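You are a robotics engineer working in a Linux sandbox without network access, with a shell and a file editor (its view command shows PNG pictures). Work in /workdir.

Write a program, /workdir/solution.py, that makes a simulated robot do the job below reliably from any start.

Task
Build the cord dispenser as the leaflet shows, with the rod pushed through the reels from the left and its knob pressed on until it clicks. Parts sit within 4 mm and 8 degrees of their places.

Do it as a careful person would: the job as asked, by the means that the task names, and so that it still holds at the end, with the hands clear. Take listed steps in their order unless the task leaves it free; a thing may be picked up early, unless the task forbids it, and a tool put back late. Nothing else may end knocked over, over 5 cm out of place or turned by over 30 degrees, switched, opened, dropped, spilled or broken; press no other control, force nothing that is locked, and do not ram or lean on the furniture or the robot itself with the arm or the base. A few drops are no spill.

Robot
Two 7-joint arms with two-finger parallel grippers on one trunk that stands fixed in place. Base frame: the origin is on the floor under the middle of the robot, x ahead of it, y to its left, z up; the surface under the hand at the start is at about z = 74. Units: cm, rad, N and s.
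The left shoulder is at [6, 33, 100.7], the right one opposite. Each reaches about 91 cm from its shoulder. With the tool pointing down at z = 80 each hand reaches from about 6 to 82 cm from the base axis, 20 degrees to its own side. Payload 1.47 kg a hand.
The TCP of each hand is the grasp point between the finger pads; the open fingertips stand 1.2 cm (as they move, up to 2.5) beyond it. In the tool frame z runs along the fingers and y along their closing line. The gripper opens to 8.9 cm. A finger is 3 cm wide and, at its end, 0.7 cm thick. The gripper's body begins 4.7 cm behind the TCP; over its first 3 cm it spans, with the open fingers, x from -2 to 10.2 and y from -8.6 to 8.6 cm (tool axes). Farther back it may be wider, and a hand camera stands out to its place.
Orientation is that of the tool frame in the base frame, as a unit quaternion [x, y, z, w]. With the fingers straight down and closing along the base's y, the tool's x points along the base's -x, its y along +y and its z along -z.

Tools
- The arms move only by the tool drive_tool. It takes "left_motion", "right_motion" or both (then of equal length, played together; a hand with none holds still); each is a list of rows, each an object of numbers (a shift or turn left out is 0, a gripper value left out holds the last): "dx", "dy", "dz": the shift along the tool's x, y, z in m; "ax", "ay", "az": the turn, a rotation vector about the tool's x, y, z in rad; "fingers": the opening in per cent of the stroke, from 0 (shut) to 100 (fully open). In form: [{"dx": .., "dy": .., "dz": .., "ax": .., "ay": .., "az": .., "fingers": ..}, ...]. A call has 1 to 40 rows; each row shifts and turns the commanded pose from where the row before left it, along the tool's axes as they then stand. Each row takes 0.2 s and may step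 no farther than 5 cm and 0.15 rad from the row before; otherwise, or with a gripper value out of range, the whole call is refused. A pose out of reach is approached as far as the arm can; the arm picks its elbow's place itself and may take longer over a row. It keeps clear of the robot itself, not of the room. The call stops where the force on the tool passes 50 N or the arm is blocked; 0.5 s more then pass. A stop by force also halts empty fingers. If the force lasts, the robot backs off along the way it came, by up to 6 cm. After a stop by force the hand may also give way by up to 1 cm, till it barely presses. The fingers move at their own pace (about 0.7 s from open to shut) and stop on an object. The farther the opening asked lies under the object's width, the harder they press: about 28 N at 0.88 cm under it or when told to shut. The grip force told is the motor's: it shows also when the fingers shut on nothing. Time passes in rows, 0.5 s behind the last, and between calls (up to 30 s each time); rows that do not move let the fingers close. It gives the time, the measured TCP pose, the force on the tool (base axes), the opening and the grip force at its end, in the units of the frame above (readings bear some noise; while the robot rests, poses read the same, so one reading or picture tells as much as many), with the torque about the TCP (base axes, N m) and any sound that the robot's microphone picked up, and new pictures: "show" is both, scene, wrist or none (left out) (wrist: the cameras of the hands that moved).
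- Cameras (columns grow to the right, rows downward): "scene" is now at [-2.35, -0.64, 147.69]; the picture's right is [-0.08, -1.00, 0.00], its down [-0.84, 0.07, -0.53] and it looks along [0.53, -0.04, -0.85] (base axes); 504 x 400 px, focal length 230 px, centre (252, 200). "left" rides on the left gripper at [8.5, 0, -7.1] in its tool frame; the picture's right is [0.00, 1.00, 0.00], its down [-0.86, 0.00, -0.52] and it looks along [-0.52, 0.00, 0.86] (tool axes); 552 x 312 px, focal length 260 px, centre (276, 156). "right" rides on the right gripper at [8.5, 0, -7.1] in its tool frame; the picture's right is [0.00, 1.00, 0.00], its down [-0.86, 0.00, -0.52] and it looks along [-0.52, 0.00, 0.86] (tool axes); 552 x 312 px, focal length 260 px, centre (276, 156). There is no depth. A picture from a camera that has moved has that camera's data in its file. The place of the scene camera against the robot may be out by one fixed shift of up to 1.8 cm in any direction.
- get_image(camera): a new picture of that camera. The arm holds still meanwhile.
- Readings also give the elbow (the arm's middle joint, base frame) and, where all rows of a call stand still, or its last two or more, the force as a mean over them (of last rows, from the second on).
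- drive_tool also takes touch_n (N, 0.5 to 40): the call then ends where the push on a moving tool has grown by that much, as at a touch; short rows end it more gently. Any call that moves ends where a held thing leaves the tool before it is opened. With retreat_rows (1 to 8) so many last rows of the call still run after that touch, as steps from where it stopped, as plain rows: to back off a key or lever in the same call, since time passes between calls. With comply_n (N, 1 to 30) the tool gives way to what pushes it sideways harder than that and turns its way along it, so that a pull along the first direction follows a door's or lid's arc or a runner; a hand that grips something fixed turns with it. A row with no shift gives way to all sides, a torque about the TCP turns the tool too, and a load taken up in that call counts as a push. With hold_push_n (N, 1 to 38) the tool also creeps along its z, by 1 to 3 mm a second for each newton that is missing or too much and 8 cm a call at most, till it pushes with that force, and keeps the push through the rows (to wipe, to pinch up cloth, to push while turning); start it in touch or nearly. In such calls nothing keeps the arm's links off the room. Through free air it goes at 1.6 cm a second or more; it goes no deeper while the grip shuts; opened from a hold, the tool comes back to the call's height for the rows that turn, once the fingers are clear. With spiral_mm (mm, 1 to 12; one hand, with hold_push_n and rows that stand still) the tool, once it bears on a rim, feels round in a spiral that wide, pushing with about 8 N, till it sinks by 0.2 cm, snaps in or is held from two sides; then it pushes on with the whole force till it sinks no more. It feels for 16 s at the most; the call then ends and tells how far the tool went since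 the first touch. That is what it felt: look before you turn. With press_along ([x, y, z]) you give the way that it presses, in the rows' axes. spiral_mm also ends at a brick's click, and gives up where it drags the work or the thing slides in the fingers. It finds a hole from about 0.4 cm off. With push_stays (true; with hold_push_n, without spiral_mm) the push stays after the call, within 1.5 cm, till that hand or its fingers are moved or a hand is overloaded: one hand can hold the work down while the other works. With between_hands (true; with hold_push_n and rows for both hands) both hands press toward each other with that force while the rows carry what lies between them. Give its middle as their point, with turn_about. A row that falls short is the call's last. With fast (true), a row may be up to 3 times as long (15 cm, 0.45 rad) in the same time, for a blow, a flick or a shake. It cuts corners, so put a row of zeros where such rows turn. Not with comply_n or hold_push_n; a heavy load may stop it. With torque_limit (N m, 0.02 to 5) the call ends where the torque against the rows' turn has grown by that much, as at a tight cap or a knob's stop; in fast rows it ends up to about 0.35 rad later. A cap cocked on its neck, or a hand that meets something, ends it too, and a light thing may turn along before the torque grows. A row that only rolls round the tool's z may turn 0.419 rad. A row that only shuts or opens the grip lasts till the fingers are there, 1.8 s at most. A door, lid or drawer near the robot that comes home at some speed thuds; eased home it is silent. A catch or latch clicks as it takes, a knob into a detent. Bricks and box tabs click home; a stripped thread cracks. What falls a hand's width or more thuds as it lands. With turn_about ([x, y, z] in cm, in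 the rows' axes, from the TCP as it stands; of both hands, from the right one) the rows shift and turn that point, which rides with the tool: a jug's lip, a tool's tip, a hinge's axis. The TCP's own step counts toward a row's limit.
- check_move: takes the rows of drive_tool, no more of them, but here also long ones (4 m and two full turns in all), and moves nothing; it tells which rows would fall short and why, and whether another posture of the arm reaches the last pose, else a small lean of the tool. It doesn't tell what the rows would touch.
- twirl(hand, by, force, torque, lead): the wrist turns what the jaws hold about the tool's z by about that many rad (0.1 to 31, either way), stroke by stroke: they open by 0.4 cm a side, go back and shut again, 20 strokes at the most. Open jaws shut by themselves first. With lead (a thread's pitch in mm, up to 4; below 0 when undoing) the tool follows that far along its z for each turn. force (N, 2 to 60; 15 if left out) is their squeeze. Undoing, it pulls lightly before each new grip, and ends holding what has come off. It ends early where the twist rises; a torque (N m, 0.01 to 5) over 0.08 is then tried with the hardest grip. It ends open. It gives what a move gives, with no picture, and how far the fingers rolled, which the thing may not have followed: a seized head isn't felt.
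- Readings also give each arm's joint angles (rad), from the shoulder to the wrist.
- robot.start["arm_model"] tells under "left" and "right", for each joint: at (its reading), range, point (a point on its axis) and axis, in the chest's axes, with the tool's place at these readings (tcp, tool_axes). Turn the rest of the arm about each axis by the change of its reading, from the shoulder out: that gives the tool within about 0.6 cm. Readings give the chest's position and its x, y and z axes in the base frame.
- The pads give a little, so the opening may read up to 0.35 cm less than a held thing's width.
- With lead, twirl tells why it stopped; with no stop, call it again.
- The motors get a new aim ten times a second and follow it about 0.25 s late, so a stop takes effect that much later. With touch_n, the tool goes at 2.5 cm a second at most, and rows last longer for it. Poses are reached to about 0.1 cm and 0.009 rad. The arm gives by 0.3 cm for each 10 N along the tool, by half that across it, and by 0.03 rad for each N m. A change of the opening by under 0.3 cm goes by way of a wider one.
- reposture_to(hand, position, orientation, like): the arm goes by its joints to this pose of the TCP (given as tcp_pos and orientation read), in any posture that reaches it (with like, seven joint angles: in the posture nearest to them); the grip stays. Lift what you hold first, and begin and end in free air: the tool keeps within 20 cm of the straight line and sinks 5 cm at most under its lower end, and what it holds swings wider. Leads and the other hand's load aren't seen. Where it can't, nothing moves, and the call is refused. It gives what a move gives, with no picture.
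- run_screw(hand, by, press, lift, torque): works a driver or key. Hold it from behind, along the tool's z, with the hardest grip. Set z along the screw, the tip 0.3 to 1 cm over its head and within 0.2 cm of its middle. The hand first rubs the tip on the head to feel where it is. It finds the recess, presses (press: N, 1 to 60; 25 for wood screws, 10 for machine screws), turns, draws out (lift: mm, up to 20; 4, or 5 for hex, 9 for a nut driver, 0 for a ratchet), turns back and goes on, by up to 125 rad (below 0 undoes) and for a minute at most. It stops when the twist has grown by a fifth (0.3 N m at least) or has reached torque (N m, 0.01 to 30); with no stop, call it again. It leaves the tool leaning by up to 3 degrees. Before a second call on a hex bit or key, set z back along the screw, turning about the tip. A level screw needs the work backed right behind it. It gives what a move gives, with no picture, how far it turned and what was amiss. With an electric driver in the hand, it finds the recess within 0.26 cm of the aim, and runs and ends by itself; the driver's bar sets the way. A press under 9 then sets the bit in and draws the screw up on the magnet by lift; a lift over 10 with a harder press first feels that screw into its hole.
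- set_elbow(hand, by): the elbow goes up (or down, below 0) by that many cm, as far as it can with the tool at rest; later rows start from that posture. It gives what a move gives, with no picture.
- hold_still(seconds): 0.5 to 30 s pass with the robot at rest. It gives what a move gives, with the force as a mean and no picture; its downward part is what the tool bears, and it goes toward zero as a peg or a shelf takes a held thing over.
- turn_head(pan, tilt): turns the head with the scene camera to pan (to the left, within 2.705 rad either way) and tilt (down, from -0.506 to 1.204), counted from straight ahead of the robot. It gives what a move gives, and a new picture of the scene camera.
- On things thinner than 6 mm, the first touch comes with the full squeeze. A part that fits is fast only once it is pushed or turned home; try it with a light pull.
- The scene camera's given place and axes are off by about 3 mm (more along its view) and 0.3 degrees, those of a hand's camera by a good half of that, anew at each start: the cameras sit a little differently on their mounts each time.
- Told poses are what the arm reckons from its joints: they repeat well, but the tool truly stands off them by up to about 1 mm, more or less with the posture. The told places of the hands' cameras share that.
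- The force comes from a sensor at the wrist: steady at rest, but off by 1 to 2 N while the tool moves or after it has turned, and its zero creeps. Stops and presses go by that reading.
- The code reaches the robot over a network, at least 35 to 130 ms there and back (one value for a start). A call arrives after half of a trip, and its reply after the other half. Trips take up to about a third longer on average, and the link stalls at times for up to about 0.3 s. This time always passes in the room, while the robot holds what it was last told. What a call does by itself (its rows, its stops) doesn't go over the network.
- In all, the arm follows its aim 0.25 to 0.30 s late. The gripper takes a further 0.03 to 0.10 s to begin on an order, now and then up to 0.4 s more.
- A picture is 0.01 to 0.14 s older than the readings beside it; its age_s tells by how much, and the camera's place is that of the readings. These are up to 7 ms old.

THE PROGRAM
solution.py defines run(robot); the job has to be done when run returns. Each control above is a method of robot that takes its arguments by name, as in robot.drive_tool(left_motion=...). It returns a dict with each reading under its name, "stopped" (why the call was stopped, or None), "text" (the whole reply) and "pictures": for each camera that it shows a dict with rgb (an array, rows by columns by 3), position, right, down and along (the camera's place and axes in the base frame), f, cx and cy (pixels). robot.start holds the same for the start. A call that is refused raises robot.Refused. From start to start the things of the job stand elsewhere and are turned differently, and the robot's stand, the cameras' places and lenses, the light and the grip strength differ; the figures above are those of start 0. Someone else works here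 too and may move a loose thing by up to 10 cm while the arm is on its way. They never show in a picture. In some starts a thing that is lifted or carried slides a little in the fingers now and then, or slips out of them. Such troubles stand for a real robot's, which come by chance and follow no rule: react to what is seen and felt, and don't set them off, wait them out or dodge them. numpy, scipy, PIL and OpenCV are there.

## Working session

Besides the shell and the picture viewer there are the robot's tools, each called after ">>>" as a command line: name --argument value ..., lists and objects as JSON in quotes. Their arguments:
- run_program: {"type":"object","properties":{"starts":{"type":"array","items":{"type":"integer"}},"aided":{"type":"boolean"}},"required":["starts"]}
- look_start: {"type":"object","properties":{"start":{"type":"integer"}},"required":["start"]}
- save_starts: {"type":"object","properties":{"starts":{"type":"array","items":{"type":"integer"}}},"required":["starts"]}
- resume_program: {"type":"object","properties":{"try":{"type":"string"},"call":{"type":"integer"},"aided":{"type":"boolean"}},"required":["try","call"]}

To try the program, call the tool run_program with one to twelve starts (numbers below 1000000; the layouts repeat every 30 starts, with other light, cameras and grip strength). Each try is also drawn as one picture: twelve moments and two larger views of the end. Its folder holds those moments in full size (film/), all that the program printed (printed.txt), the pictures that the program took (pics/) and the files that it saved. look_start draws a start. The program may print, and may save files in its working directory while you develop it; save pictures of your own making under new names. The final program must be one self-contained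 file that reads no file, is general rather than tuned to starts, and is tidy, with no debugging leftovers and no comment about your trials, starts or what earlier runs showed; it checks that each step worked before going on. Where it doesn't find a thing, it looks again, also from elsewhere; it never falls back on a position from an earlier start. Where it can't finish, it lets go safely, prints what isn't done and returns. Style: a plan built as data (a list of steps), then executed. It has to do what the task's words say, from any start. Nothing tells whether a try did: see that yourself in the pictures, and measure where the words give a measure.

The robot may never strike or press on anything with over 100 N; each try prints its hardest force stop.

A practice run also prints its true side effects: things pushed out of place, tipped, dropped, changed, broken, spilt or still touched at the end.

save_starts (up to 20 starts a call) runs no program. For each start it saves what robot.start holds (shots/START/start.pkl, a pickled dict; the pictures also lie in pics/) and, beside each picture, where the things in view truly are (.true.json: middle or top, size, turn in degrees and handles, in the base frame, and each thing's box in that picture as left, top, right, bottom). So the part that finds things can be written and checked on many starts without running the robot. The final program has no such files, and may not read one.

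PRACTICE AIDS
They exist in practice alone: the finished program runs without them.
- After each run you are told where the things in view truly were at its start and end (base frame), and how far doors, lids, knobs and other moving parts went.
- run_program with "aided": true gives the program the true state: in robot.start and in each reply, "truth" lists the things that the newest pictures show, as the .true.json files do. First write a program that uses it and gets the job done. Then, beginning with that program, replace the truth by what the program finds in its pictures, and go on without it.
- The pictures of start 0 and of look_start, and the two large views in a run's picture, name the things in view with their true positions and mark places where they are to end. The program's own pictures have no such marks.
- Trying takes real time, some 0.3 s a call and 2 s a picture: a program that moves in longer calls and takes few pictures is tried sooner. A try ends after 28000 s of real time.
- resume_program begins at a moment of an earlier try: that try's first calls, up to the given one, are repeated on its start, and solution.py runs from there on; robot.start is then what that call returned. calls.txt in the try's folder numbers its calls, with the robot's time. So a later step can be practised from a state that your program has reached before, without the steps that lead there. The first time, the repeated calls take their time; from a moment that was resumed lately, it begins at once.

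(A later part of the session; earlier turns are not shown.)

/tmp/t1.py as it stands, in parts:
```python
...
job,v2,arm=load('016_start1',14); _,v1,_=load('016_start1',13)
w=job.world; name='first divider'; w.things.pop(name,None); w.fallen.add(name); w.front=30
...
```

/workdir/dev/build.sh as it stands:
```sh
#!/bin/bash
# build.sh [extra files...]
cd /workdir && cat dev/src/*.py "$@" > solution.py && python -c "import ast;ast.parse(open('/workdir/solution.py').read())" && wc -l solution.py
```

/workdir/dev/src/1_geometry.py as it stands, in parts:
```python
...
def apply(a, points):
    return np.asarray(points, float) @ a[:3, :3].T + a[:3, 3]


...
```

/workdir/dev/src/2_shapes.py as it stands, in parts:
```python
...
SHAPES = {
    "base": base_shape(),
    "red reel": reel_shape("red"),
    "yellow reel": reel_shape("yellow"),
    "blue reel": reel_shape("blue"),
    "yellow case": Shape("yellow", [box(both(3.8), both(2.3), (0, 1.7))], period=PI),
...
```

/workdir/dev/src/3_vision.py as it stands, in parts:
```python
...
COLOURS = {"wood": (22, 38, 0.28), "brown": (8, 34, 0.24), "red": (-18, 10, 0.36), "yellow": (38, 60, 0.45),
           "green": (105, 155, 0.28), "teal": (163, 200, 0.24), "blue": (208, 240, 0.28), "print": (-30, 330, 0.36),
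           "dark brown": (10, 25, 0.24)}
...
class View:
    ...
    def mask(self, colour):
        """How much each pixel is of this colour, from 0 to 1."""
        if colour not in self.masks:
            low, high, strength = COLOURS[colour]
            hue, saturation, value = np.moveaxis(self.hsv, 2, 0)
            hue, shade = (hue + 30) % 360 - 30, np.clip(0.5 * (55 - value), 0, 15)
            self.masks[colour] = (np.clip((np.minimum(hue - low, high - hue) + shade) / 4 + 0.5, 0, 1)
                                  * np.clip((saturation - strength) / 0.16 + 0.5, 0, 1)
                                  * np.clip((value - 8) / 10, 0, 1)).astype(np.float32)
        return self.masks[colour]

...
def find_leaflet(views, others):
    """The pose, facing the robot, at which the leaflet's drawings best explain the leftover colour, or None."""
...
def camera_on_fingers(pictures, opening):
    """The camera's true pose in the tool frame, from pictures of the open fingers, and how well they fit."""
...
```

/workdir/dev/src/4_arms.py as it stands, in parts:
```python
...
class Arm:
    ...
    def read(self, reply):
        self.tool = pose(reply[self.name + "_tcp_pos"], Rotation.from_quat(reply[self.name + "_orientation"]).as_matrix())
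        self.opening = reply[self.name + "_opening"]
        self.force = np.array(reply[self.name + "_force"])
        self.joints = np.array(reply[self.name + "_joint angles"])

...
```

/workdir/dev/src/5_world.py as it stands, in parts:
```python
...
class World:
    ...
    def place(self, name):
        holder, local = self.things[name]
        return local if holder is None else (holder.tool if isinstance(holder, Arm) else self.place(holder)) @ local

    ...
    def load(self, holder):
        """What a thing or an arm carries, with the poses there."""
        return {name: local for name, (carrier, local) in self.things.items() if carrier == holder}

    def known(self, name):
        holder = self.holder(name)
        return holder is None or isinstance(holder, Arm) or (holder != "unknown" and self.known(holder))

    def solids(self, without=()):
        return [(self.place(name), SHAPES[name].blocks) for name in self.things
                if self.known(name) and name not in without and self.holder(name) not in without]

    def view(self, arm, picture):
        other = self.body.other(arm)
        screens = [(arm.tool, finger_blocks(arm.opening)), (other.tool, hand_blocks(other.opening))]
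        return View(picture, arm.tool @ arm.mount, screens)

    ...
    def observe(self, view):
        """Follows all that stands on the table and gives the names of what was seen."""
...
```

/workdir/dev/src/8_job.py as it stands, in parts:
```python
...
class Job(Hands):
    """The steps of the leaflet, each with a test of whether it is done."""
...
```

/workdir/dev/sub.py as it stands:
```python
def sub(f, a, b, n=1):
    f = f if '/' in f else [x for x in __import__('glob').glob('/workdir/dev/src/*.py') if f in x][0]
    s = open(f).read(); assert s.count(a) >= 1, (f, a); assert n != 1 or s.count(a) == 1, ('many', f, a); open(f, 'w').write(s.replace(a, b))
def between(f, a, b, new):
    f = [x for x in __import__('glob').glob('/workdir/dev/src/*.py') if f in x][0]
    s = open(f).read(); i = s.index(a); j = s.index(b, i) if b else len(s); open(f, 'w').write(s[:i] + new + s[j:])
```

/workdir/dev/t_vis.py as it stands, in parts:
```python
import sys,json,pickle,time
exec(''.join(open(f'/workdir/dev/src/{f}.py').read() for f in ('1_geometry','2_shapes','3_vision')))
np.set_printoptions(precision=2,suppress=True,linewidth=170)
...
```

```bash
cd /workdir; cat dev/src/8_job.py; cat dev/hooks.py
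```

```text
# ---------------------------------------------------------------- the job

LEFT_STROKE = box((-29, 0), both(3.5, AXLE_Y), (3.4, 12))
RIGHT_STROKE = box((0, 20), both(9, AXLE_Y), (3.4, 12))
HEADROOM = box(both(16), both(9, AXLE_Y), (7, 16))


def upright_on_table(place):
    return shift(*place[:2, 3], TABLE) @ turn(Z, heading(place))


class Job(Hands):
    """The steps of the leaflet, each with a test of whether it is done."""

    def __init__(self, robot):
        super().__init__(robot)
        self.clicked = False

    def suits_base(self, place, margin):
        """Whether the base faces the robot at this pose, with room for the hands where they still have to go."""
        world = self.world
        strokes = [HEADROOM] + [LEFT_STROKE] * (not self.is_seated("rod")) + [RIGHT_STROKE] * (not self.knob_clicked())
        fixed = [(world.place(name), SHAPES[name].blocks) for name in world.load(None)
                 if name != "base" and name not in world.fallen]
        return (abs(wrap(heading(place) + PI / 2)) < 0.3 + 0.1 * (margin < 0) and place[1, 3] < world.wall - 33 - min(margin, 0)
                and separation([(place, SHAPES["base"].blocks[:3])], world.solids(["base"])) > margin
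                and separation([(place, strokes)], fixed) > min(margin, 0.2))

    def base_spot(self):
        """The nearest place that suits the base."""
        now = upright_on_table(self.world.place("base"))

        def cost(place):
            return (gap(place, now) + 0.5 * np.hypot(place[0, 3] - 47, place[1, 3])
                    + 12 * abs(wrap(heading(place) + PI / 2)))

        spots = [shift(now[0, 3] + x, now[1, 3] + y, TABLE) @ turn(Z, yaw - PI / 2)
                 for x in range(-8, 9, 2) for y in range(-12, 13, 2) for yaw in (0, -0.2, 0.2)]
        for margin, place in itertools.product((3.0, 1.5, 0.4), sorted(spots, key=cost)):
            if place[0, 3] > self.world.front + 5 and self.suits_base(place, margin):
                return place
        raise Trouble("there is no free place for the base")

    def base_ready(self):
        world = self.world
        if world.holder("base") is not None or world.place("base")[2, 2] < 0.998:
            return False
        return self.is_seated("comb") or self.suits_base(world.place("base"), -0.8 if world.load("base") else -0.1)

    def set_base(self):
        """Stands the base with its pins toward the robot and with room along its axle."""
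        world = self.world
        self.find("base")
        if self.base_ready():
            return
        if world.holder("base") is None:
            self.recover(put_down=True)
        arm = self.fetch("base", self.base_spot())
        self.travel(arm, shift(z=3) @ self.base_spot() @ self.grip["base"].tool)
        view = self.look(arm)
        self.check_held(arm, "base", [view])
        world.observe(view)
        goal = self.base_spot() @ inverse(world.things["base"][1])
        self.travel(arm, shift(z=2.5) @ goal)
        self.body.drive(arm, [shift(z=-0.6) @ goal], step=0.3, touch_n=4)
        self.let_go(arm, "base", None, 2)
        world.put("base", upright_on_table(world.place("base")))
        if "base" not in world.observe(self.look(arm)):
            raise Trouble("the base is not seen standing on the table")

    def tool_for(self, name, offset):
        """The tool's pose that puts the held part at its seat, shifted by offset along the base's axes."""
        return self.world.place("base") @ pose(offset) @ PARTS[name].seat @ inverse(self.world.things[name][1])

    def offset(self, name):
        return (inverse(self.world.place("base")) @ self.world.place(name))[:3, 3] - PARTS[name].seat[:3, 3]

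    def is_seated(self, name, slack=(0.45, 0.35, 0.35)):
        if self.world.holder(name) != "base":
            return False
        local, seat = self.world.things[name][1], PARTS[name].seat
        return bool((np.abs(local[:3, 3] - seat[:3, 3]) < slack).all()) and angle(local, seat) < 0.25

    def vantage(self, arm, target, slant, working):
        """A pose from which a hand sees a point of the base from its own side, turned by slant to front or back.

        It keeps clear of the solids in working.
        """
        base = self.world.place("base")
        for (distance, height), swing in itertools.product(((24, 0.6), (27, 0.62), (30, 0.65), (34, 0.65)),
                                                           (slant, -slant, 0.6 * slant)):
            out = apply(turn(Z, heading(base) + PI / 2 + arm.side * (PI / 2 + swing)) @ turn(Y, -height), X)
            tool = frame(apply(base, target) + distance * out, -out, np.cross(out, Z)) @ inverse(arm.mount)
            hand = [(tool, hand_blocks(STROKE))]
            if separation(hand, working) > 3 and self.world.room(hand) > 2 and arm.solve(tool) is not None:
                return tool
        return None

    def watch(self, arm, name, offsets, slant):
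        """Has the other hand watch the place where this one holds a part at these offsets from its seat."""
        watcher = self.body.other(arm)
        working = [solid for offset in offsets for solid in self.loaded(arm, self.tool_for(name, offset))]
        tool = self.vantage(watcher, (PARTS[name].seat[0, 3], AXLE_Y, 5), slant, working)
        if tool is None:
            self.park(watcher)
        elif not alike(watcher.tool, tool, 3.5, 0.15):
            self.travel(watcher, tool, STROKE, firm=True)

    def base_views(self, arm):
        """Both hands' views. The base is measured in this hand's if that shows it, and sets the other camera right."""
        world, views = self.world, [self.look(arm), self.look(self.body.other(arm))]
        shown = [view.shows(SHAPES["base"], world.place("base")) for view in views]
        lead, second = views if shown[0] > min(0.35, shown[1]) else views[::-1]
        if not world.follow("base", lead, 0.2):
            if not world.follow("base", second, 0.2):
                raise Trouble("the base is not where it was")
        elif second.shows(SHAPES["base"], world.place("base")) > 0.3:
            score, base = world.fit("base", world.place("base"), [second])
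            if (score or 0) > PLAUSIBLE:
                second.camera = world.place("base") @ inverse(base) @ second.camera
        return views

    def measure(self, arm, name):
        """Measures the held part against the base, and gives its offset from its seat."""
        self.check_held(arm, name, self.base_views(arm))
        return self.offset(name)

    def line_up(self, arm, name, stages, slant=0.3):
        """Brings the held part by sight through these offsets from its seat; the first lies above everything."""
        before = self.world.place("base")
        self.travel(arm, self.tool_for(name, stages[0]))
        self.watch(arm, name, stages + [0.4 * stages[-1]], slant)
        self.measure(arm, name)
        for goals in (stages[1:], stages[-1:], stages[-1:], []):
            if not alike(self.world.place("base"), before, 1.5, 0.1):
                raise Trouble("the base has moved")
            if goals and not alike(arm.tool, self.tool_for(name, goals[-1]), 0.12, 0.015):
                for goal in goals:
                    self.descend(arm, self.tool_for(name, goal))
                self.measure(arm, name)

    def review(self, arm, name):
        """Measures a part that has been left in the base, and forgets it if it is not seen there."""
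        world, views = self.world, self.base_views(arm)
        fits = [world.fit(name, guess, views, LOOSE * 0.2) for guess in (world.place(name), world.place("base") @ PARTS[name].seat)]
        score, place = max(((score or 0, place) for score, place in fits), key=first)
        world.put(name, place, "base")
        if score < 0.5 * (GONE + PLAUSIBLE):
            world.forget(name)
            raise Trouble(f"the {name} is not seen in the base")

    @contextlib.contextmanager
    def way_back(self, arm):
        """On trouble within, the hand first returns to where it is now."""
        start = arm.aim
        try:
            yield
        except Trouble:
            self.body.drive(arm, [start], step=1.0)
            raise

    def get(self, name, done, base=UPRIGHT):
        """Finds a part and gives the arm that then holds it; None if it turns out to be where it should."""
        self.find(name)
        return None if done(name) else self.fetch(name, self.world.place("base") @ base)

    def lower_in(self, name, entry, guided, spread):
        """Lowers a part into its seat. It first meets the base at the height entry, and is guided from guided down."""
        if not (arm := self.get(name, self.is_seated)):
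            return
        self.line_up(arm, name, [max(entry + 2.5, 7) * Z, (entry + 0.5) * Z])
        self.body.move(arm, self.tool_for(name, (entry + 0.4) * Z))
        self.body.drive(arm, [self.tool_for(name, -0.4 * Z)], step=0.25, touch_n=5)
        if self.offset(name)[2] > guided:
            self.body.drive(arm, [arm.aim], still=2, hold_push_n=8, spiral_mm=3, press_along=(-arm.tool[2, :3]).tolist())
            arm.aim = arm.tool
        if self.offset(name)[2] > guided:
            raise Trouble(f"the {name} does not go down")
        self.let_go(arm, name, "base", spread)
        self.review(arm, name)

    def rod_started(self, name):
        if self.world.holder(name) != "base":
            return False
        local = self.world.things[name][1]
        x, y, z = apply(local, ROD_LENGTH * Z)
        return x > -3 and np.hypot(y - AXLE_Y, z - AXLE_Z) < 1 and local[0, 2] > 0.98

    def start_rod(self, name):
        """Feeds the rod through the left wall and the first reels, as far as the fingers on its shaft allow."""
        if not (arm := self.get(name, self.rod_started, shift(-8))):
            return
        before = -(ROD_LENGTH + 1.5) * X
        self.line_up(arm, name, [before + 5 * Z, before, -(ROD_LENGTH + 0.6) * X], 1.1)
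        self.body.move(arm, self.tool_for(name, -(ROD_LENGTH + 0.4) * X))
        fingers = apply(inverse(self.world.things[name][1]), (-1.5, 0, fingertip(1.0)))[2]
        with self.way_back(arm):
            for out in (13.5, fingers + 0.7):
                self.body.drive(arm, [self.tool_for(name, -out * X)], step=0.4, still=1, touch_n=10)
                if self.measure(arm, name)[0] < -out - 0.8:
                    raise Trouble("the rod does not go in")
        self.let_go(arm, name, "base", 1.5)

    def push_rod(self, name):
        """Takes the rod by its head and pushes it home."""
        world, arm = self.world, self.body.left
        self.travel(arm, shift(z=5) @ world.place(name) @ BY_HEAD.tool, wide(BY_HEAD))
        self.review(arm, name)
        if self.is_seated(name) or not self.rod_started(name):
            return
        self.descend(arm, world.place(name) @ BY_HEAD.tool)
        self.close_on(arm, name, BY_HEAD, wide(BY_HEAD))
        try:
            if self.offset(name)[0] > -4:
                self.body.drive(arm, [self.tool_for(name, -4 * X)], step=0.4, touch_n=10)
            for out in (3.5, -0.1):
                self.measure(arm, name)
                self.body.drive(arm, [self.tool_for(name, -out * X)], step=0.4, still=1, touch_n=10)
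        finally:
            self.let_go(arm, name, "base", 1.5)
        self.review(arm, name)

    def at_end(self, side, out):
        """The pose at which shut fingers touch the rod's head (side -1) or its knob (1), that much short of home."""
        tips = (side * (WALL_X + KNOB_LENGTH + 1.5 + out), AXLE_Y, AXLE_Z - 1.2)
        return self.world.place("base") @ grips(tips, -Z, Y, 0, [-side])[0].tool

    def back_rod(self):
        """Sets the left hand's shut fingers against the rod's head."""
        arm = self.body.left
        self.travel(arm, shift(z=5) @ self.at_end(-1, 1.2), 0, firm=True)
        self.descend(arm, self.at_end(-1, 1.2))
        self.body.drive(arm, [self.at_end(-1, 0)], step=0.3, touch_n=10)

    def leave_end(self, arm):
        aside = pose(-1.2 * arm.side * self.world.place("base")[:3, 0]) @ arm.aim
        self.body.move(arm, aside, shift(z=HOVER) @ aside)

    def press(self, arm, tool_at):
        """Presses the knob on in short steps until it clicks or the push gets hard."""
        heard, axle = len(self.body.sounds), self.world.place("base")[:3, 0]
        for out in (0.5, 0.1, -0.2, -0.5, -0.8, -1.1, -1.4):
            reply = self.body.drive(arm, [tool_at(out)], step=0.2, still=1, touch_n=20)
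            self.clicked |= any("snap" in sound or "click" in sound for sound in self.body.sounds[heard:])
            if self.clicked or reply["stopped"] or arm.force @ axle > 24:
                return

    def knob_started(self, name="knob"):
        return self.is_seated(name, (1.0, 0.4, 0.4))

    def knob_clicked(self, name="knob"):
        return self.clicked and self.knob_started(name)

    def start_knob(self, name):
        """Puts the knob on the rod's tip and presses it on, while the left hand backs the rod's head."""
        if not (arm := self.get(name, self.knob_started)):
            return
        self.clicked = False
        self.line_up(arm, name, [4 * X + 5 * Z, 4 * X, 2.4 * X], 1.1)
        with self.way_back(arm):
            self.back_rod()
            self.body.move(arm, self.tool_for(name, 2.0 * X))
            self.body.drive(arm, [self.tool_for(name, 0.7 * X)], step=0.2, still=1, touch_n=6)
            if self.offset(name)[0] > 1.1 or arm.force @ self.world.place("base")[:3, 0] > 5:
                raise Trouble("the knob does not go on the rod")
        try:
            self.press(arm, lambda out: self.tool_for(name, out * X))
        finally:
            self.let_go(arm, name, "base", 1.5)
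        self.leave_end(self.body.left)
        self.review(arm, name)

    def click_knob(self, name):
        """Presses on the knob's end with shut fingers, against the left hand."""
        arm = self.body.right
        self.travel(arm, shift(z=5) @ self.at_end(1, 2), 0)
        self.back_rod()
        self.descend(arm, self.at_end(1, 2))
        self.press(arm, lambda out: self.at_end(1, out))
        for hand in (arm, self.body.left):
            self.leave_end(hand)
        self.body.set_fingers(arm, STROKE)
        self.review(arm, name)

    def hands_clear(self):
        return all(arm.tool[2, 3] > TABLE + 20 and not self.world.load(arm) for arm in self.body.arms)

    def clear_hands(self):
        self.recover(put_down=True)
        for arm in self.body.arms:
            self.park(arm)


Step = collections.namedtuple("Step", "outcome done action part details", defaults=((), ()))

PLAN = [
    Step("table looked over", Job.is_surveyed, Job.survey),
    Step("base standing with its pins toward the robot", Job.base_ready, Job.set_base),
    Step("first divider in its slot", Job.is_seated, Job.lower_in, ("first divider",), (1.8, 1.1, 1.2)),
    Step("second divider in its slot", Job.is_seated, Job.lower_in, ("second divider",), (1.8, 1.1, 1.2)),
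    Step("red reel in the left bay", Job.is_seated, Job.lower_in, ("red reel",), (4.4, 2.6, 1.2)),
    Step("yellow reel in the middle bay", Job.is_seated, Job.lower_in, ("yellow reel",), (3.5, 2.6, 1.2)),
    Step("blue reel in the right bay", Job.is_seated, Job.lower_in, ("blue reel",), (4.4, 2.6, 1.2)),
    Step("rod started from the left", Job.rod_started, Job.start_rod, ("rod",)),
    Step("rod pushed through the reels", Job.is_seated, Job.push_rod, ("rod",)),
    Step("knob on the rod", Job.knob_started, Job.start_knob, ("knob",)),
    Step("knob pressed on until it clicks", Job.knob_clicked, Job.click_knob, ("knob",)),
    Step("comb on its pins", Job.is_seated, Job.lower_in, ("comb",), (1.6, 0.9, 0.7)),
    Step("hands clear", Job.hands_clear, Job.clear_hands),
]
PATIENCE = 9


def run(robot):
    """Always works on the first step of the plan that is not done, so that it goes back where something came undone."""
    job, tries = Job(robot), collections.Counter()

    def undone():
        return [step for step in PLAN if not step.done(job, *step.part)]

    while (steps := undone()) and tries[steps[0]] < PATIENCE:
        step = steps[0]
        tries[step] += 1
        try:
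            step.action(job, *step.part, *step.details)
        except Trouble as trouble:
            print(f"Trouble on the way to '{step.outcome}': {trouble}.")
            with contextlib.suppress(Trouble):
                job.recover(put_down=tries[step] % 3 == 0)
    if undone():
        with contextlib.suppress(Trouble):
            job.clear_hands()
        print("Not done:", "; ".join(step.outcome for step in undone()))


# ======================= development hooks
import time, pickle, sys, traceback
np.set_printoptions(precision=2, suppress=True, linewidth=200)
_LOG = open('dev.log', 'w'); _S = dict(n=0, job=None, truth={}, t=0, pic=0, views=[], calls=[], raw=[])
_NM = {'base': 'dispenser base', 'red reel': 'red cord reel', 'yellow reel': 'yellow cord reel', 'blue reel': 'blue cord reel', 'comb': 'cord comb',
       'rest': 'parts rest', 'knob': 'rod knob', 'rod': 'reel rod', 'first divider': 'divider', 'second divider': 'divider',
       'yellow case': 'yellow sample case', 'green case': 'green sample case'}
def _log(*a):
    print(*a, file=_LOG, flush=True)
def _err(name, place):
    ts = [t for t in _S['truth'] if t['name'] == _NM.get(name)]
    if not ts: return ''
    m = apply(place, SHAPES[name].middle); e = min((m - t['centre'] for t in ts), key=np.linalg.norm)
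    return f' err{e}'
_call = Body.call
def call(self, control, **k):
    t0 = time.time(); r = _call(self, control, **k); _S['n'] += 1
    if r.get('pictures') and 'truth' in r: _S['truth'] = r['truth']
    h = k.get('hand') or k.get('camera') or ('left' if 'left_motion' in k else 'right')
    rows = k.get(h + '_motion', [])
    opts = {a: b for a, b in k.items() if 'motion' not in a and a not in ('position', 'orientation', 'like', 'hand')}
    if h == 'scene': h = 'left'
    arm = self.left if h == 'left' else self.right
    _log(f"#{_S['N']} t{r['time_s']:.1f} {control[:5]} {h[0]} n{len(rows)} {opts} p{arm.tool[:3,3]} F{arm.force} o{arm.opening} g{r[h+'_grasp_force']} q3={arm.joints[2]:.2f} q7={arm.joints[6]:.2f}",
         'STOP ' + r['stopped'][:(600 if 'spiral_mm' in k else 90)].replace('stopped in ', '').replace('the force on the tool changed by as much as was', 'touch') if r['stopped'] else '', {a: b for a, b in r.items() if 'went' in a or 'mean' in a and h in a} if 'hold_push_n' in k or k.get('touch_n', 0) > 9 else '', [l for l in r['text'].split('\n') if any(w in l for w in ('sound', 'click', 'thud', 'heard'))] or '')
    _S['calls'].append((control, opts, {a: b for a, b in r.items() if a != 'pictures'}))
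    return r
Body.call = call
_fit = World.fit
def fit(self, name, guess, views, *a, **k):
    s, p = _fit(self, name, guess, views, *a, **k)
    if _S.get('holding'): _S['hf'].append((s, p))
    else:
        for view in views: view.fits.append((name, s, p, view.camera))
    if not _S.get('searching') and not _S.get('holding') and (name == _S.get('part') or name == 'base' or (s or 0) < 0.5):
        _log(f"    fit {name} {'None' if s is None else round(s, 2)} moved {p[:3,3]-guess[:3,3]} rot {np.degrees(guess[:3,:3] @ turn_between(guess, p))}{_err(name, p)}")
    return s, p
World.fit = fit
_search = World.search
def search(self, name, view, *a, **k):
    _S['searching'] = True; r = _search(self, name, view, *a, **k); _S['searching'] = False
    if r[0] > 0.4: _log(f"    search {name} {r[0]:.2f} at {r[1][:3,3]}{_err(name, r[1])}")
    return r
World.search = search
def _flush():
    for n, v in _S['views']:
        im = cv2.resize(v.rgb, None, fx=2, fy=2, interpolation=cv2.INTER_CUBIC); best = {}
        for name, s, p, cam in v.fits:
            if (s or 0) >= best.get(name, (-1,))[0]: best[name] = (s or 0, v.camera @ inverse(cam) @ p)
        for name, (s, p) in best.items():
            rows = visible_edges(SHAPES[name], p, v, [(q, SHAPES[o].blocks) for o, (t, q) in best.items() if o != name and t > 0.45])
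            for x, y in (v.project(apply(p, rows[:, :3])) + 0.5) * 2: im[int(y) - 1:int(y) + 1, int(x) - 1:int(x) + 1] = (0, 255, 0) if s > 0.45 else (255, 0, 255)
        im = np.ascontiguousarray(im[::-1, ::-1]); cv2.putText(im, str(n), (5, 25), 0, 0.9, (255, 0, 0), 2)
        cv2.imwrite(f'ov_{n:03d}.jpg', im[..., ::-1], [cv2.IMWRITE_JPEG_QUALITY, 88])
    _S['views'] = []
_view = World.view
def view(self, arm, picture):
    v = _view(self, arm, picture); v.fits = []; _S['pic'] += 1; _S['views'].append((_S['pic'], v)); _log(f"  view {_S['pic']} {arm.name}")
    _S['raw'].append(dict(n=_S['pic'], arm=arm.name, picture=dict(picture), mount=arm.mount, arms={a.name: (a.tool, a.opening) for a in self.body.arms}, truth=_S['truth'], wall=self.wall,
                          grip={k: tuple(g) for k, g in _S['job'].grip.items()},
                          things={k: (h.name if isinstance(h, Arm) else h, l) for k, (h, l) in self.things.items()}))
    if len(_S['views']) > 3:
        keep = _S['views'][-2:]; _S['views'] = _S['views'][:-2]; _flush(); _S['views'] = keep
    return v
World.view = view
_held = Hands.check_held
def check_held(self, arm, name, views):
    before = self.world.things[name][1]; _S['holding'] = True; _S['hf'] = fits = []
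    try: _held(self, arm, name, views)
    finally:
        _S['holding'] = False; now = self.world.things[name][1]; place = self.world.place(name); m = SHAPES[name].middle
        s = [f[0] or 0 for f in fits if alike(f[1], place, 1e-6, 1e-6)] or [f[0] or 0 for f in fits[:1]]
        for view in views: view.fits = [f for f in view.fits if f[0] != name] + [(name, (s or [0])[0], place, view.camera)]
        nom = inverse(self.grip[name].tool)
        _log(f"    held{len(views)} {name} {np.round(s[:1], 2)} first {(fits[0][0] or 0) if fits else -1:.2f} n{len(fits)} moved {apply(now, m) - apply(before, m)} nominal+ {apply(now, m) - apply(nom, m)} rot {np.degrees(nom[:3,:3] @ turn_between(nom, now))}{_err(name, place)}")
Hands.check_held = check_held
_offset = Job.offset
def offset(self, name):
    o = _offset(self, name); seat = self.world.place('base') @ PARTS[name].seat
    _log(f"    offset {name} {o} rot {np.degrees(PARTS[name].seat[:3,:3] @ turn_between(seat, self.world.place(name)))}"); return o
Job.offset = offset
def _trace(cls, fn):
    f = getattr(cls, fn)
    def g(self, *a, **k):
        t0 = time.process_time(); _log(f"> {fn}", *[x for x in a if isinstance(x, str)])
        if fn == 'fetch': _S['part'] = a[0]
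        try: r = f(self, *a, **k)
        finally: pass
        if fn == 'choose_way': _log(f"  way {r.picker.name}->{r.fitter and r.fitter.name} z{(self.world.place(a[0]) @ r.likeness @ r.pick.tool)[:3,2]} w{r.pick.width} o{r.opening:.1f} cpu {time.process_time()-t0:.1f}")
        return r
    setattr(cls, fn, g)
for _fn in ('fetch', 'choose_way', 'pick', 'pass_on', 'let_go', 'recover', 'put_down'): _trace(Hands, _fn)
for _fn in ('line_up', 'review', 'watch'): _trace(Job, _fn)
_trace(Scout, 'hunt')
_locate = World.locate
def locate(self, name, views, hints):
    t0 = time.process_time(); _S['searching'] = True; s, p = _locate(self, name, views, hints); _S['searching'] = False
    for v in views: v.fits = [f for f in v.fits if f[0] != name] + ([(name, s, p, v.camera)] if p is not None else [])
    _log(f"    locate {name} {s:.2f}", '' if p is None else f"at {apply(p, SHAPES[name].middle)} up {p[2,:3]}{_err(name, p)}", f"cpu {time.process_time()-t0:.1f}"); return s, p
World.locate = locate
_cw = Hands.choose_way
_init = Job.__init__
def init(self, robot):
    _S['job'] = self; _init(self, robot)
Job.__init__ = init
def _snap():
    j = _S['job']; w = j.world
    return dict(things={k: (h.name if isinstance(h, Arm) else h, l) for k, (h, l) in w.things.items()}, wall=w.wall, fallen=set(w.fallen), last_seen=dict(w.last_seen),
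                grip={k: tuple(g) for k, g in j.grip.items()}, arms={a.name: (a.aim, a.mount) for a in j.body.arms}, start=_S['start'], step=_S.get('step'),
                front=w.front, clicked=j.clicked, missed=list(j.missed), way={k: [x.name if isinstance(x, Arm) else tuple(x) if isinstance(x, Grip) else x for x in v] for k, v in j.way.items()})
class _Robot:
    def __init__(self, robot): self._r = robot; self.start = robot.start; self.Refused = robot.Refused
    def __getattr__(self, name):
        f = getattr(self._r, name)
        def g(**k):
            _S['snaps'][_S['N']] = _snap(); _S['N'] += 1; r = f(**k)
            if r.get('pictures') and 'truth' in r: _S['truth'] = r['truth']
            return r
        return g
def _stepper(i, step):
    def action(job, *a):
        _S['step'] = i; _log(f"=== step {i} {step.outcome} (after call {_S['N']})")
        try: return step.action(job, *a)
        except Trouble as e: _log(f"!!! {e}"); raise
    return step._replace(action=action)
PLAN = [_stepper(i, step) for i, step in enumerate(PLAN)]
RESUME = globals().get('RESUME')
_run = run
def run(robot):
    global PLAN
    t0 = time.time(); _S['truth'] = robot.start.get('truth', []); _S['N'] = 0; _S['snaps'] = {}; robot = _Robot(robot)
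    _S['start'] = {k: v for k, v in robot.start.items() if k not in ('pictures', 'truth')}
    if RESUME:
        snap = RESUME['snap']; robot.start = {**snap['start'], **robot.start}; _S['start'] = snap['start']; _S['N'] = RESUME['call']
        PLAN = PLAN[:RESUME.get('stop')]
        def restore(self, robot):
            _S['job'] = self; _init(self, robot); arms = {a.name: a for a in self.body.arms}; w = self.world
            w.things = {k: (arms.get(h, h), np.array(l)) for k, (h, l) in snap['things'].items()}; w.wall, w.fallen, w.last_seen = snap['wall'], snap['fallen'], snap['last_seen']
            self.grip = {k: Grip(*g) for k, g in snap['grip'].items()}
            for a in self.body.arms: a.aim, a.mount = snap['arms'][a.name]
            self.surveyed, w.front, self.clicked, self.missed = True, snap.get('front', 36), snap.get('clicked', False), snap.get('missed', [])
            self.way = {k: Way(*[arms[x] if isinstance(x, str) else Grip(*x) if isinstance(x, tuple) else x for x in v]) for k, v in snap.get('way', {}).items()}
            if RESUME.get('first'): exec(RESUME['first'], globals(), dict(self=self, job=self))
        Job.__init__ = restore
    try: _run(robot)
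    except Exception: _log(traceback.format_exc()); raise
    finally:
        _S['snaps'][_S['N']] = _snap()
        _flush(); pickle.dump(_S['raw'], open('views.pkl', 'wb')); pickle.dump(_S['calls'], open('calls.pkl', 'wb')); pickle.dump(_S['snaps'], open('snaps.pkl', 'wb'))
        print('calls', _S['N'], 'views', _S['pic'], 'real', round(time.time() - t0), 'cpu', round(time.process_time()))
```

```bash
cd /workdir; cat /tmp/t1.py; cat dev/off.py; cat dev/t_start.py; cat dev/t_plan.py; cat dev/resume.py; ls runs
```

```text
exec(open('/workdir/dev/off.py').read())
job,v2,arm=load('016_start1',14); _,v1,_=load('016_start1',13)
w=job.world; name='first divider'; w.things.pop(name,None); w.fallen.add(name); w.front=30
print([t for t in job.truth if t['name']=='divider'])
t0=time.time(); s,p=w.locate(name,[v1,v2],[]); print(s,apply(p,SHAPES[name].middle),p[2,:3],err(job,name,p),time.time()-t0)
w.set_down(name,p); print(w.holder(name))
t0=time.time(); ways=list(job.seating_ways(name,w.place('base'))); print(len(ways),[round(c,1) for c,_ in ways],time.time()-t0)
t0=time.time(); ways=sorted(job.loose_ways(name),key=first); print(len(ways),time.time()-t0)
for c,x in ways[:5]: t=w.place(name)@x.pick.tool; print(round(c,1),x.pick.width,x.opening,t[:3,2],t[:3,1],apply(t,fingertip(x.pick.width)*Z))
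c=(apply(p,SHAPES[name].middle),60)
cv2.imwrite('/tmp/m.jpg',np.hstack([overlay(v,[(name,p)],4,c) for v in (v1,v2)]))
import sys, pickle, json, glob, types, time
exec(''.join(open(f).read() for f in sorted(glob.glob('/workdir/dev/src/*.py'))))
np.set_printoptions(precision=2, suppress=True, linewidth=200)
NM = {'base': 'dispenser base', 'red reel': 'red cord reel', 'yellow reel': 'yellow cord reel', 'blue reel': 'blue cord reel', 'comb': 'cord comb',
       'rest': 'parts rest', 'knob': 'rod knob', 'rod': 'reel rod', 'first divider': 'divider', 'second divider': 'divider', 'leaflet': 'leaflet',
       'yellow case': 'yellow sample case', 'green case': 'green sample case'}
@functools.cache
def raws(run): return pickle.load(open(glob.glob(f'/workdir/runs/{run}*/views.pkl')[0], 'rb'))
def load(run, n):
    r = raws(run)[n - 1]; job = Job(types.SimpleNamespace(start=pickle.load(open('/workdir/shots/0/start.pkl', 'rb'))))
    arms = {a.name: a for a in job.body.arms}
    for a in job.body.arms:
        a.tool, a.opening = r['arms'][a.name]; a.aim = a.tool
        ms = [x['mount'] for x in raws(run)[:n + 1] if x['arm'] == a.name]
        if ms: a.mount = ms[-1]
    job.world.things = {k: (arms.get(h, h), l) for k, (h, l) in r['things'].items()}
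    job.world.wall = r.get('wall', 45); job.grip = {k: Grip(*g) for k, g in r.get('grip', {}).items()}
    job.truth = r['truth']
    return job, job.world.view(arms[r['arm']], r['picture']), arms[r['arm']]
def err(job, name, place):
    ts = [t for t in job.truth if t['name'] == NM.get(name)]
    return min((apply(place, SHAPES[name].middle) - t['centre'] for t in ts), key=np.linalg.norm) if ts else None
def overlay(v, items, k=3, crop=None, others=()):
    im = cv2.resize(v.rgb, None, fx=k, fy=k, interpolation=cv2.INTER_CUBIC)
    for name, p in items:
        rows = visible_edges(SHAPES[name], p, v, [(q, SHAPES[o].blocks) for o, q in items if o != name] + list(others))
        for x, y in (v.project(apply(p, rows[:, :3])) + 0.5) * k: cv2.circle(im, (int(x * 8), int(y * 8)), 10, (0, 255, 0), -1, cv2.LINE_AA, 3)
    if crop is not None:
        c = (v.project(crop[0][None])[0] * k).astype(int); r = int(crop[1] * k); im = np.pad(im, ((r, r), (r, r), (0, 0)))[c[1]:c[1] + 2 * r, c[0]:c[0] + 2 * r]
    return np.ascontiguousarray(im[::-1, ::-1, ::-1])
import sys, pickle, json, numpy as np, types
sys.path.insert(0, '/workdir')
src = ''.join(open(f).read() for f in sorted(__import__('glob').glob('/workdir/dev/src/*.py'))); exec(src)
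np.set_printoptions(precision=2, suppress=True, linewidth=200)
for s in map(int, sys.argv[1:]):
    st = pickle.load(open(f'/workdir/shots/{s}/start.pkl', 'rb'))
    robot = types.SimpleNamespace(start=st); job = Job(robot)
    tr = {t['name']: t for c in ('scene','left','right') for t in (lambda j: j['things'] if isinstance(j, dict) else j)(json.load(open(f'/workdir/shots/{s}/pics/000_{c}.true.json')))}
    for arm in job.body.arms:
        arm.mount = camera_on_fingers([st["pictures"][arm.name]], arm.opening)[0]
        job.world.observe(job.look(arm, st))
    w = job.world
    print(s, 'rest', (w.place('rest')[:2,3].round(1), round(np.degrees(heading(w.place('rest'))))) if w.known('rest') else None, tr['parts rest']['centre'][:2], {k: v for k, v in tr['parts rest'].items() if 'turn' in k or 'yaw' in k})
import pickle,glob,time,types,json
exec(''.join(open(f).read() for f in sorted(glob.glob('/workdir/dev/src/*.py'))))
np.set_printoptions(precision=2,suppress=True,linewidth=170)
NM={'leaflet':'leaflet','base':'dispenser base','red reel':'red cord reel','yellow reel':'yellow cord reel','blue reel':'blue cord reel','yellow case':'yellow sample case','green case':'green sample case','comb':'cord comb','rest':'parts rest','knob':'rod knob'}
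import sys
for i in map(int,sys.argv[1:]):
    s=pickle.load(open(f'/workdir/shots/{i}/start.pkl','rb')); t0=time.time()
    T={t['name']:t for f in glob.glob(f'/workdir/shots/{i}/pics/*.true.json') for t in json.load(open(f))['things']}
    j=Job(types.SimpleNamespace(start=s)); w=j.world
    for n,tn in NM.items():
        if tn in T:
            w.put(n,shift(*T[tn]['centre'][:2],74)@turn(Z,np.radians(T[tn]['yaw']))@(SHAPES[n].stances or [[UPRIGHT]])[0][0])
            if n=='rest': w.wall=max(w.wall,corners_of(w.solids(['leaflet']))[:,1].max()+WALL_GAP)
    if 'leaflet' not in T: w.put('leaflet',find_leaflet([w.view(a,s['pictures'][a.name]) for a in j.body.arms],w.solids()))
    out=f'{i} wall {w.wall:.0f}'
    try:
        spot=j.base_spot(); out+=f" base d{spot[:2,3]-w.place('base')[:2,3]} {np.degrees(heading(spot)):.0f}"
    except Trouble as e: print(out,e); continue
    for n in PARTS:
        try:
            way=j.choose_way(n,spot@shift(-8 if n=='rod' else 0)); out+=f' | {n[:5]} {way.picker.name[0]}{way.fitter.name[0]}'
            if way.picker is not way.fitter: out+=str(j.meeting_place(n,way)[:3,3].astype(int))
            if n != 'base':
                w.things[n] = (way.fitter, inverse(way.grip.tool)); far, near = {'rod': (-18.6*X, -16.2*X), 'knob': (4.5*X, 2.6*X)}.get(n, (7.9*Z, 4.9*Z) if 'reel' in n else (5.4*Z, 2.4*Z))
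                working = [solid for o in (far, near, 0.4 * near) for solid in j.loaded(way.fitter, j.tool_for(n, o), way.grip.width)]
                wa = j.body.other(way.fitter); tg = (PARTS[n].seat[0, 3], AXLE_Y, 5); t = j.vantage(wa, tg, 0.7 if n in ('rod', 'knob') else 0.3, working)
                out += ' vNONE' if t is None else ' v%d%s' % (round(np.linalg.norm((t @ wa.mount)[:3, 3] - apply(spot, tg))), 'f' if (t @ wa.mount)[0, 3] < apply(spot, tg)[0] else 'b')
        except Trouble as e: out+=f' | {n[:5]} FAIL {str(e)[9:20]}'
        w.put(n,spot@PARTS[n].seat,None if n=='base' else 'base')
    print(out,f'{time.time()-t0:.0f}s',flush=True)
"""resume.py RUN CALL [STOP [first-code]]: builds solution.py to resume RUN after CALL."""
import sys, glob, pickle, base64, subprocess
run, call = glob.glob(f'/workdir/runs/{sys.argv[1]}*')[0], int(sys.argv[2])
snap = pickle.load(open(run + '/snaps.pkl', 'rb'))[call]
step = snap['step']
r = dict(snap=snap, call=call, step=step, stop=int(sys.argv[3]) if len(sys.argv) > 3 else None, first=sys.argv[4] if len(sys.argv) > 4 else None)
open('/tmp/resume_data.py', 'w').write(f"\nimport pickle, base64\nRESUME = pickle.loads(base64.b64decode({base64.b64encode(pickle.dumps(r))!r}))\n")
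subprocess.run(['/workdir/dev/build.sh', '/tmp/resume_data.py', 'dev/hooks.py']); print(run, call, step)
003_start3
004_start3
005_start3
006_start3
007_start18
008_start16
008_start20
008_start22
008_start27
008_start3
008_start8
009_start0
010_start0
011_start1
011_start2
012_start1
012_start2
013_start1
013_start2
014_start1
014_start2
015_start1
015_start2
016_start1
016_start2
016_start3
017_start2
018_start2
019_start2
```

```bash
cd /workdir; export OMP_NUM_THREADS=1 OPENBLAS_NUM_THREADS=1
cat > dev/t_start.py <<'E'
"""Checks what the two start pictures give against the truth."""
import sys, pickle, json, glob, types, time
exec(''.join(open(f).read() for f in sorted(glob.glob('/workdir/dev/src/*.py'))))
np.set_printoptions(precision=1, suppress=True, linewidth=200)
NM={'base':'dispenser base','red reel':'red cord reel','yellow reel':'yellow cord reel','blue reel':'blue cord reel','yellow case':'yellow sample case','green case':'green sample case','comb':'cord comb','rest':'parts rest','knob':'rod knob'}
for s in map(int, sys.argv[1:]):
    st = pickle.load(open(f'/workdir/shots/{s}/start.pkl', 'rb')); job = Job(types.SimpleNamespace(start=st)); w = job.world
    T={t['name']:t for f in glob.glob(f'/workdir/shots/{s}/pics/*.true.json') for t in json.load(open(f))['things']}
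    views=[]
    for arm in job.body.arms:
        arm.mount = camera_on_fingers([st["pictures"][arm.name]], arm.opening)[0]; views.append(w.view(arm, st['pictures'][arm.name]))
    for v in views: w.observe(v)
    bad=[]; miss=[]
    for n,tn in NM.items():
        if not w.known(n): miss.append(n); continue
        e=apply(w.place(n),SHAPES[n].middle)[:2]-T[tn]['centre'][:2] if tn in T else np.array([99,99])
        if np.linalg.norm(e)>0.8: bad.append((n,e))
    print(s,'miss',miss,'bad',bad,'leaflet',find_leaflet(views,w.solids()) is not None,flush=True)
E
(python dev/t_start.py $(seq 0 14) > /tmp/a0.txt & python dev/t_start.py $(seq 15 29) > /tmp/a1.txt; wait)
python - <<'E'
exec(open('/workdir/dev/sub.py').read())
sub('3_vision','''            hue, shade = (hue + 30) % 360 - 30, np.clip(0.5 * (55 - value), 0, 15)
''','''            hue, shade = (hue + 30) % 360 - 30, np.clip(0.5 * (55 - value), 0, 15)
            saturation = saturation * np.maximum(1, value / self.level)
''')
sub('3_vision','''"""How much each pixel is of this colour, from 0 to 1."""''','''"""How much each pixel is of this colour, from 0 to 1. A bright pixel may be pale from glare."""''')
sub('3_vision','"teal": (163, 200, 0.24)','"teal": (163, 203, 0.24)')
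E
(python dev/t_start.py $(seq 0 14) > /tmp/b0.txt & python dev/t_start.py $(seq 15 29) > /tmp/b1.txt; wait)
cat /tmp/a0.txt /tmp/a1.txt > /tmp/a.txt;  cat /tmp/b0.txt /tmp/b1.txt > /tmp/b.txt; cat /tmp/b.txt; diff /tmp/a.txt /tmp/b.txt; python /tmp/t1.py
```

```text
0 miss ['red reel', 'green case', 'comb'] bad [] leaflet True
1 miss [] bad [('green case', array([99, 99]))] leaflet True
2 miss ['green case'] bad [('knob', array([27.7, 55.6]))] leaflet True
3 miss ['green case', 'comb'] bad [] leaflet True
4 miss ['yellow case', 'comb'] bad [('green case', array([99, 99]))] leaflet True
5 miss ['green case'] bad [] leaflet True
6 miss ['red reel', 'blue reel', 'yellow case', 'green case', 'comb'] bad [] leaflet True
7 miss [] bad [('green case', array([99, 99]))] leaflet True
8 miss [] bad [] leaflet True
9 miss ['green case'] bad [] leaflet True
10 miss ['blue reel', 'green case', 'comb', 'rest'] bad [] leaflet True
11 miss ['green case', 'comb'] bad [] leaflet True
12 miss ['base', 'red reel', 'green case', 'comb'] bad [] leaflet True
13 miss ['green case'] bad [] leaflet True
14 miss ['base', 'red reel', 'blue reel', 'yellow case', 'green case', 'comb', 'rest'] bad [('knob', array([27. , 35.2]))] leaflet True
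15 miss [] bad [('green case', array([99, 99])), ('knob', array([27.2, 41.9]))] leaflet True
16 miss ['comb'] bad [('green case', array([99, 99]))] leaflet True
17 miss ['green case'] bad [] leaflet True
18 miss ['green case', 'comb', 'rest'] bad [] leaflet True
19 miss ['red reel', 'blue reel', 'yellow case', 'green case'] bad [] leaflet True
20 miss ['red reel', 'blue reel', 'green case', 'knob'] bad [] leaflet True
21 miss [] bad [('yellow case', array([99, 99])), ('green case', array([99, 99]))] leaflet True
22 miss ['blue reel', 'green case', 'comb'] bad [] leaflet True
23 miss [] bad [('yellow case', array([99, 99])), ('green case', array([99, 99]))] leaflet True
24 miss ['green case', 'rest'] bad [('knob', array([14.5, 69. ]))] leaflet True
25 miss ['green case'] bad [] leaflet True
26 miss ['green case', 'comb'] bad [] leaflet True
27 miss ['red reel', 'green case', 'comb', 'rest'] bad [] leaflet True
28 miss ['blue reel', 'green case', 'rest'] bad [('knob', array([30. , 22.3]))] leaflet True
29 miss ['blue reel', 'comb', 'rest'] bad [('green case', array([99, 99]))] leaflet True
3c3
< 2 miss ['green case'] bad [] leaflet True
---
> 2 miss ['green case'] bad [('knob', array([27.7, 55.6]))] leaflet True
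15c15
< 14 miss ['base', 'red reel', 'blue reel', 'yellow case', 'comb', 'rest'] bad [('knob', array([27. , 35.2]))] leaflet True
---
> 14 miss ['base', 'red reel', 'blue reel', 'yellow case', 'green case', 'comb', 'rest'] bad [('knob', array([27. , 35.2]))] leaflet True
17c17
< 16 miss ['comb'] bad [('green case', array([99, 99])), ('knob', array([13.1, 27.3]))] leaflet True
---
> 16 miss ['comb'] bad [('green case', array([99, 99]))] leaflet True
19,20c19,20
< 18 miss ['green case', 'rest'] bad [] leaflet True
< 19 miss ['red reel', 'blue reel', 'yellow case', 'green case', 'rest'] bad [] leaflet True
---
> 18 miss ['green case', 'comb', 'rest'] bad [] leaflet True
> 19 miss ['red reel', 'blue reel', 'yellow case', 'green case'] bad [] leaflet True
23c23
< 22 miss ['blue reel', 'green case', 'comb'] bad [('knob', array([14.5, 43.2]))] leaflet True
---
> 22 miss ['blue reel', 'green case', 'comb'] bad [] leaflet True
28c28
< 27 miss ['red reel', 'green case', 'comb', 'rest', 'knob'] bad [] leaflet True
---
> 27 miss ['red reel', 'green case', 'comb', 'rest'] bad [] leaflet True
[{'name': 'divider', 'centre': [44.9, 29.1, 76.6], 'size': [0.8, 5.7, 3.7], 'yaw': -129.0, 'tilt': 0, 'foot_top_z': [74.8, 78.5]}, {'name': 'divider', 'centre': [50.3, 12.0, 75.2], 'size': [0.8, 5.7, 3.7], 'yaw': -61.0, 'tilt': 90, 'foot_top_z': [74.0, 76.5]}]
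0.7563269995156032 [50.39 12.12 75.22] [-0.95 -0.32  0.06] [0.09 0.12 0.02] 1.7464897632598877
None
8 [np.float64(12.4), np.float64(12.7), np.float64(12.4), np.float64(12.7), np.float64(11.8), np.float64(11.7), np.float64(11.8), np.float64(11.7)] 0.1738131046295166
42 6.588621377944946
3.0 3.7 5.9 [ 0.06  0.03 -1.  ] [-0.87 -0.49 -0.06] [49.67 13.45 74.81]
3.4 3.7 5.9 [ 0.06  0.03 -1.  ] [0.87 0.49 0.06] [49.67 13.45 74.81]
3.5 3.7 5.9 [ 0.06  0.03 -1.  ] [-0.87 -0.49 -0.06] [49.18 14.32 74.81]
3.7 3.7 5.9 [ 0.06  0.03 -1.  ] [0.87 0.49 0.06] [49.18 14.32 74.81]
4.3 3.7 5.9 [ 0.06  0.03 -1.  ] [-0.87 -0.49 -0.06] [49.92 13.   74.81]
```

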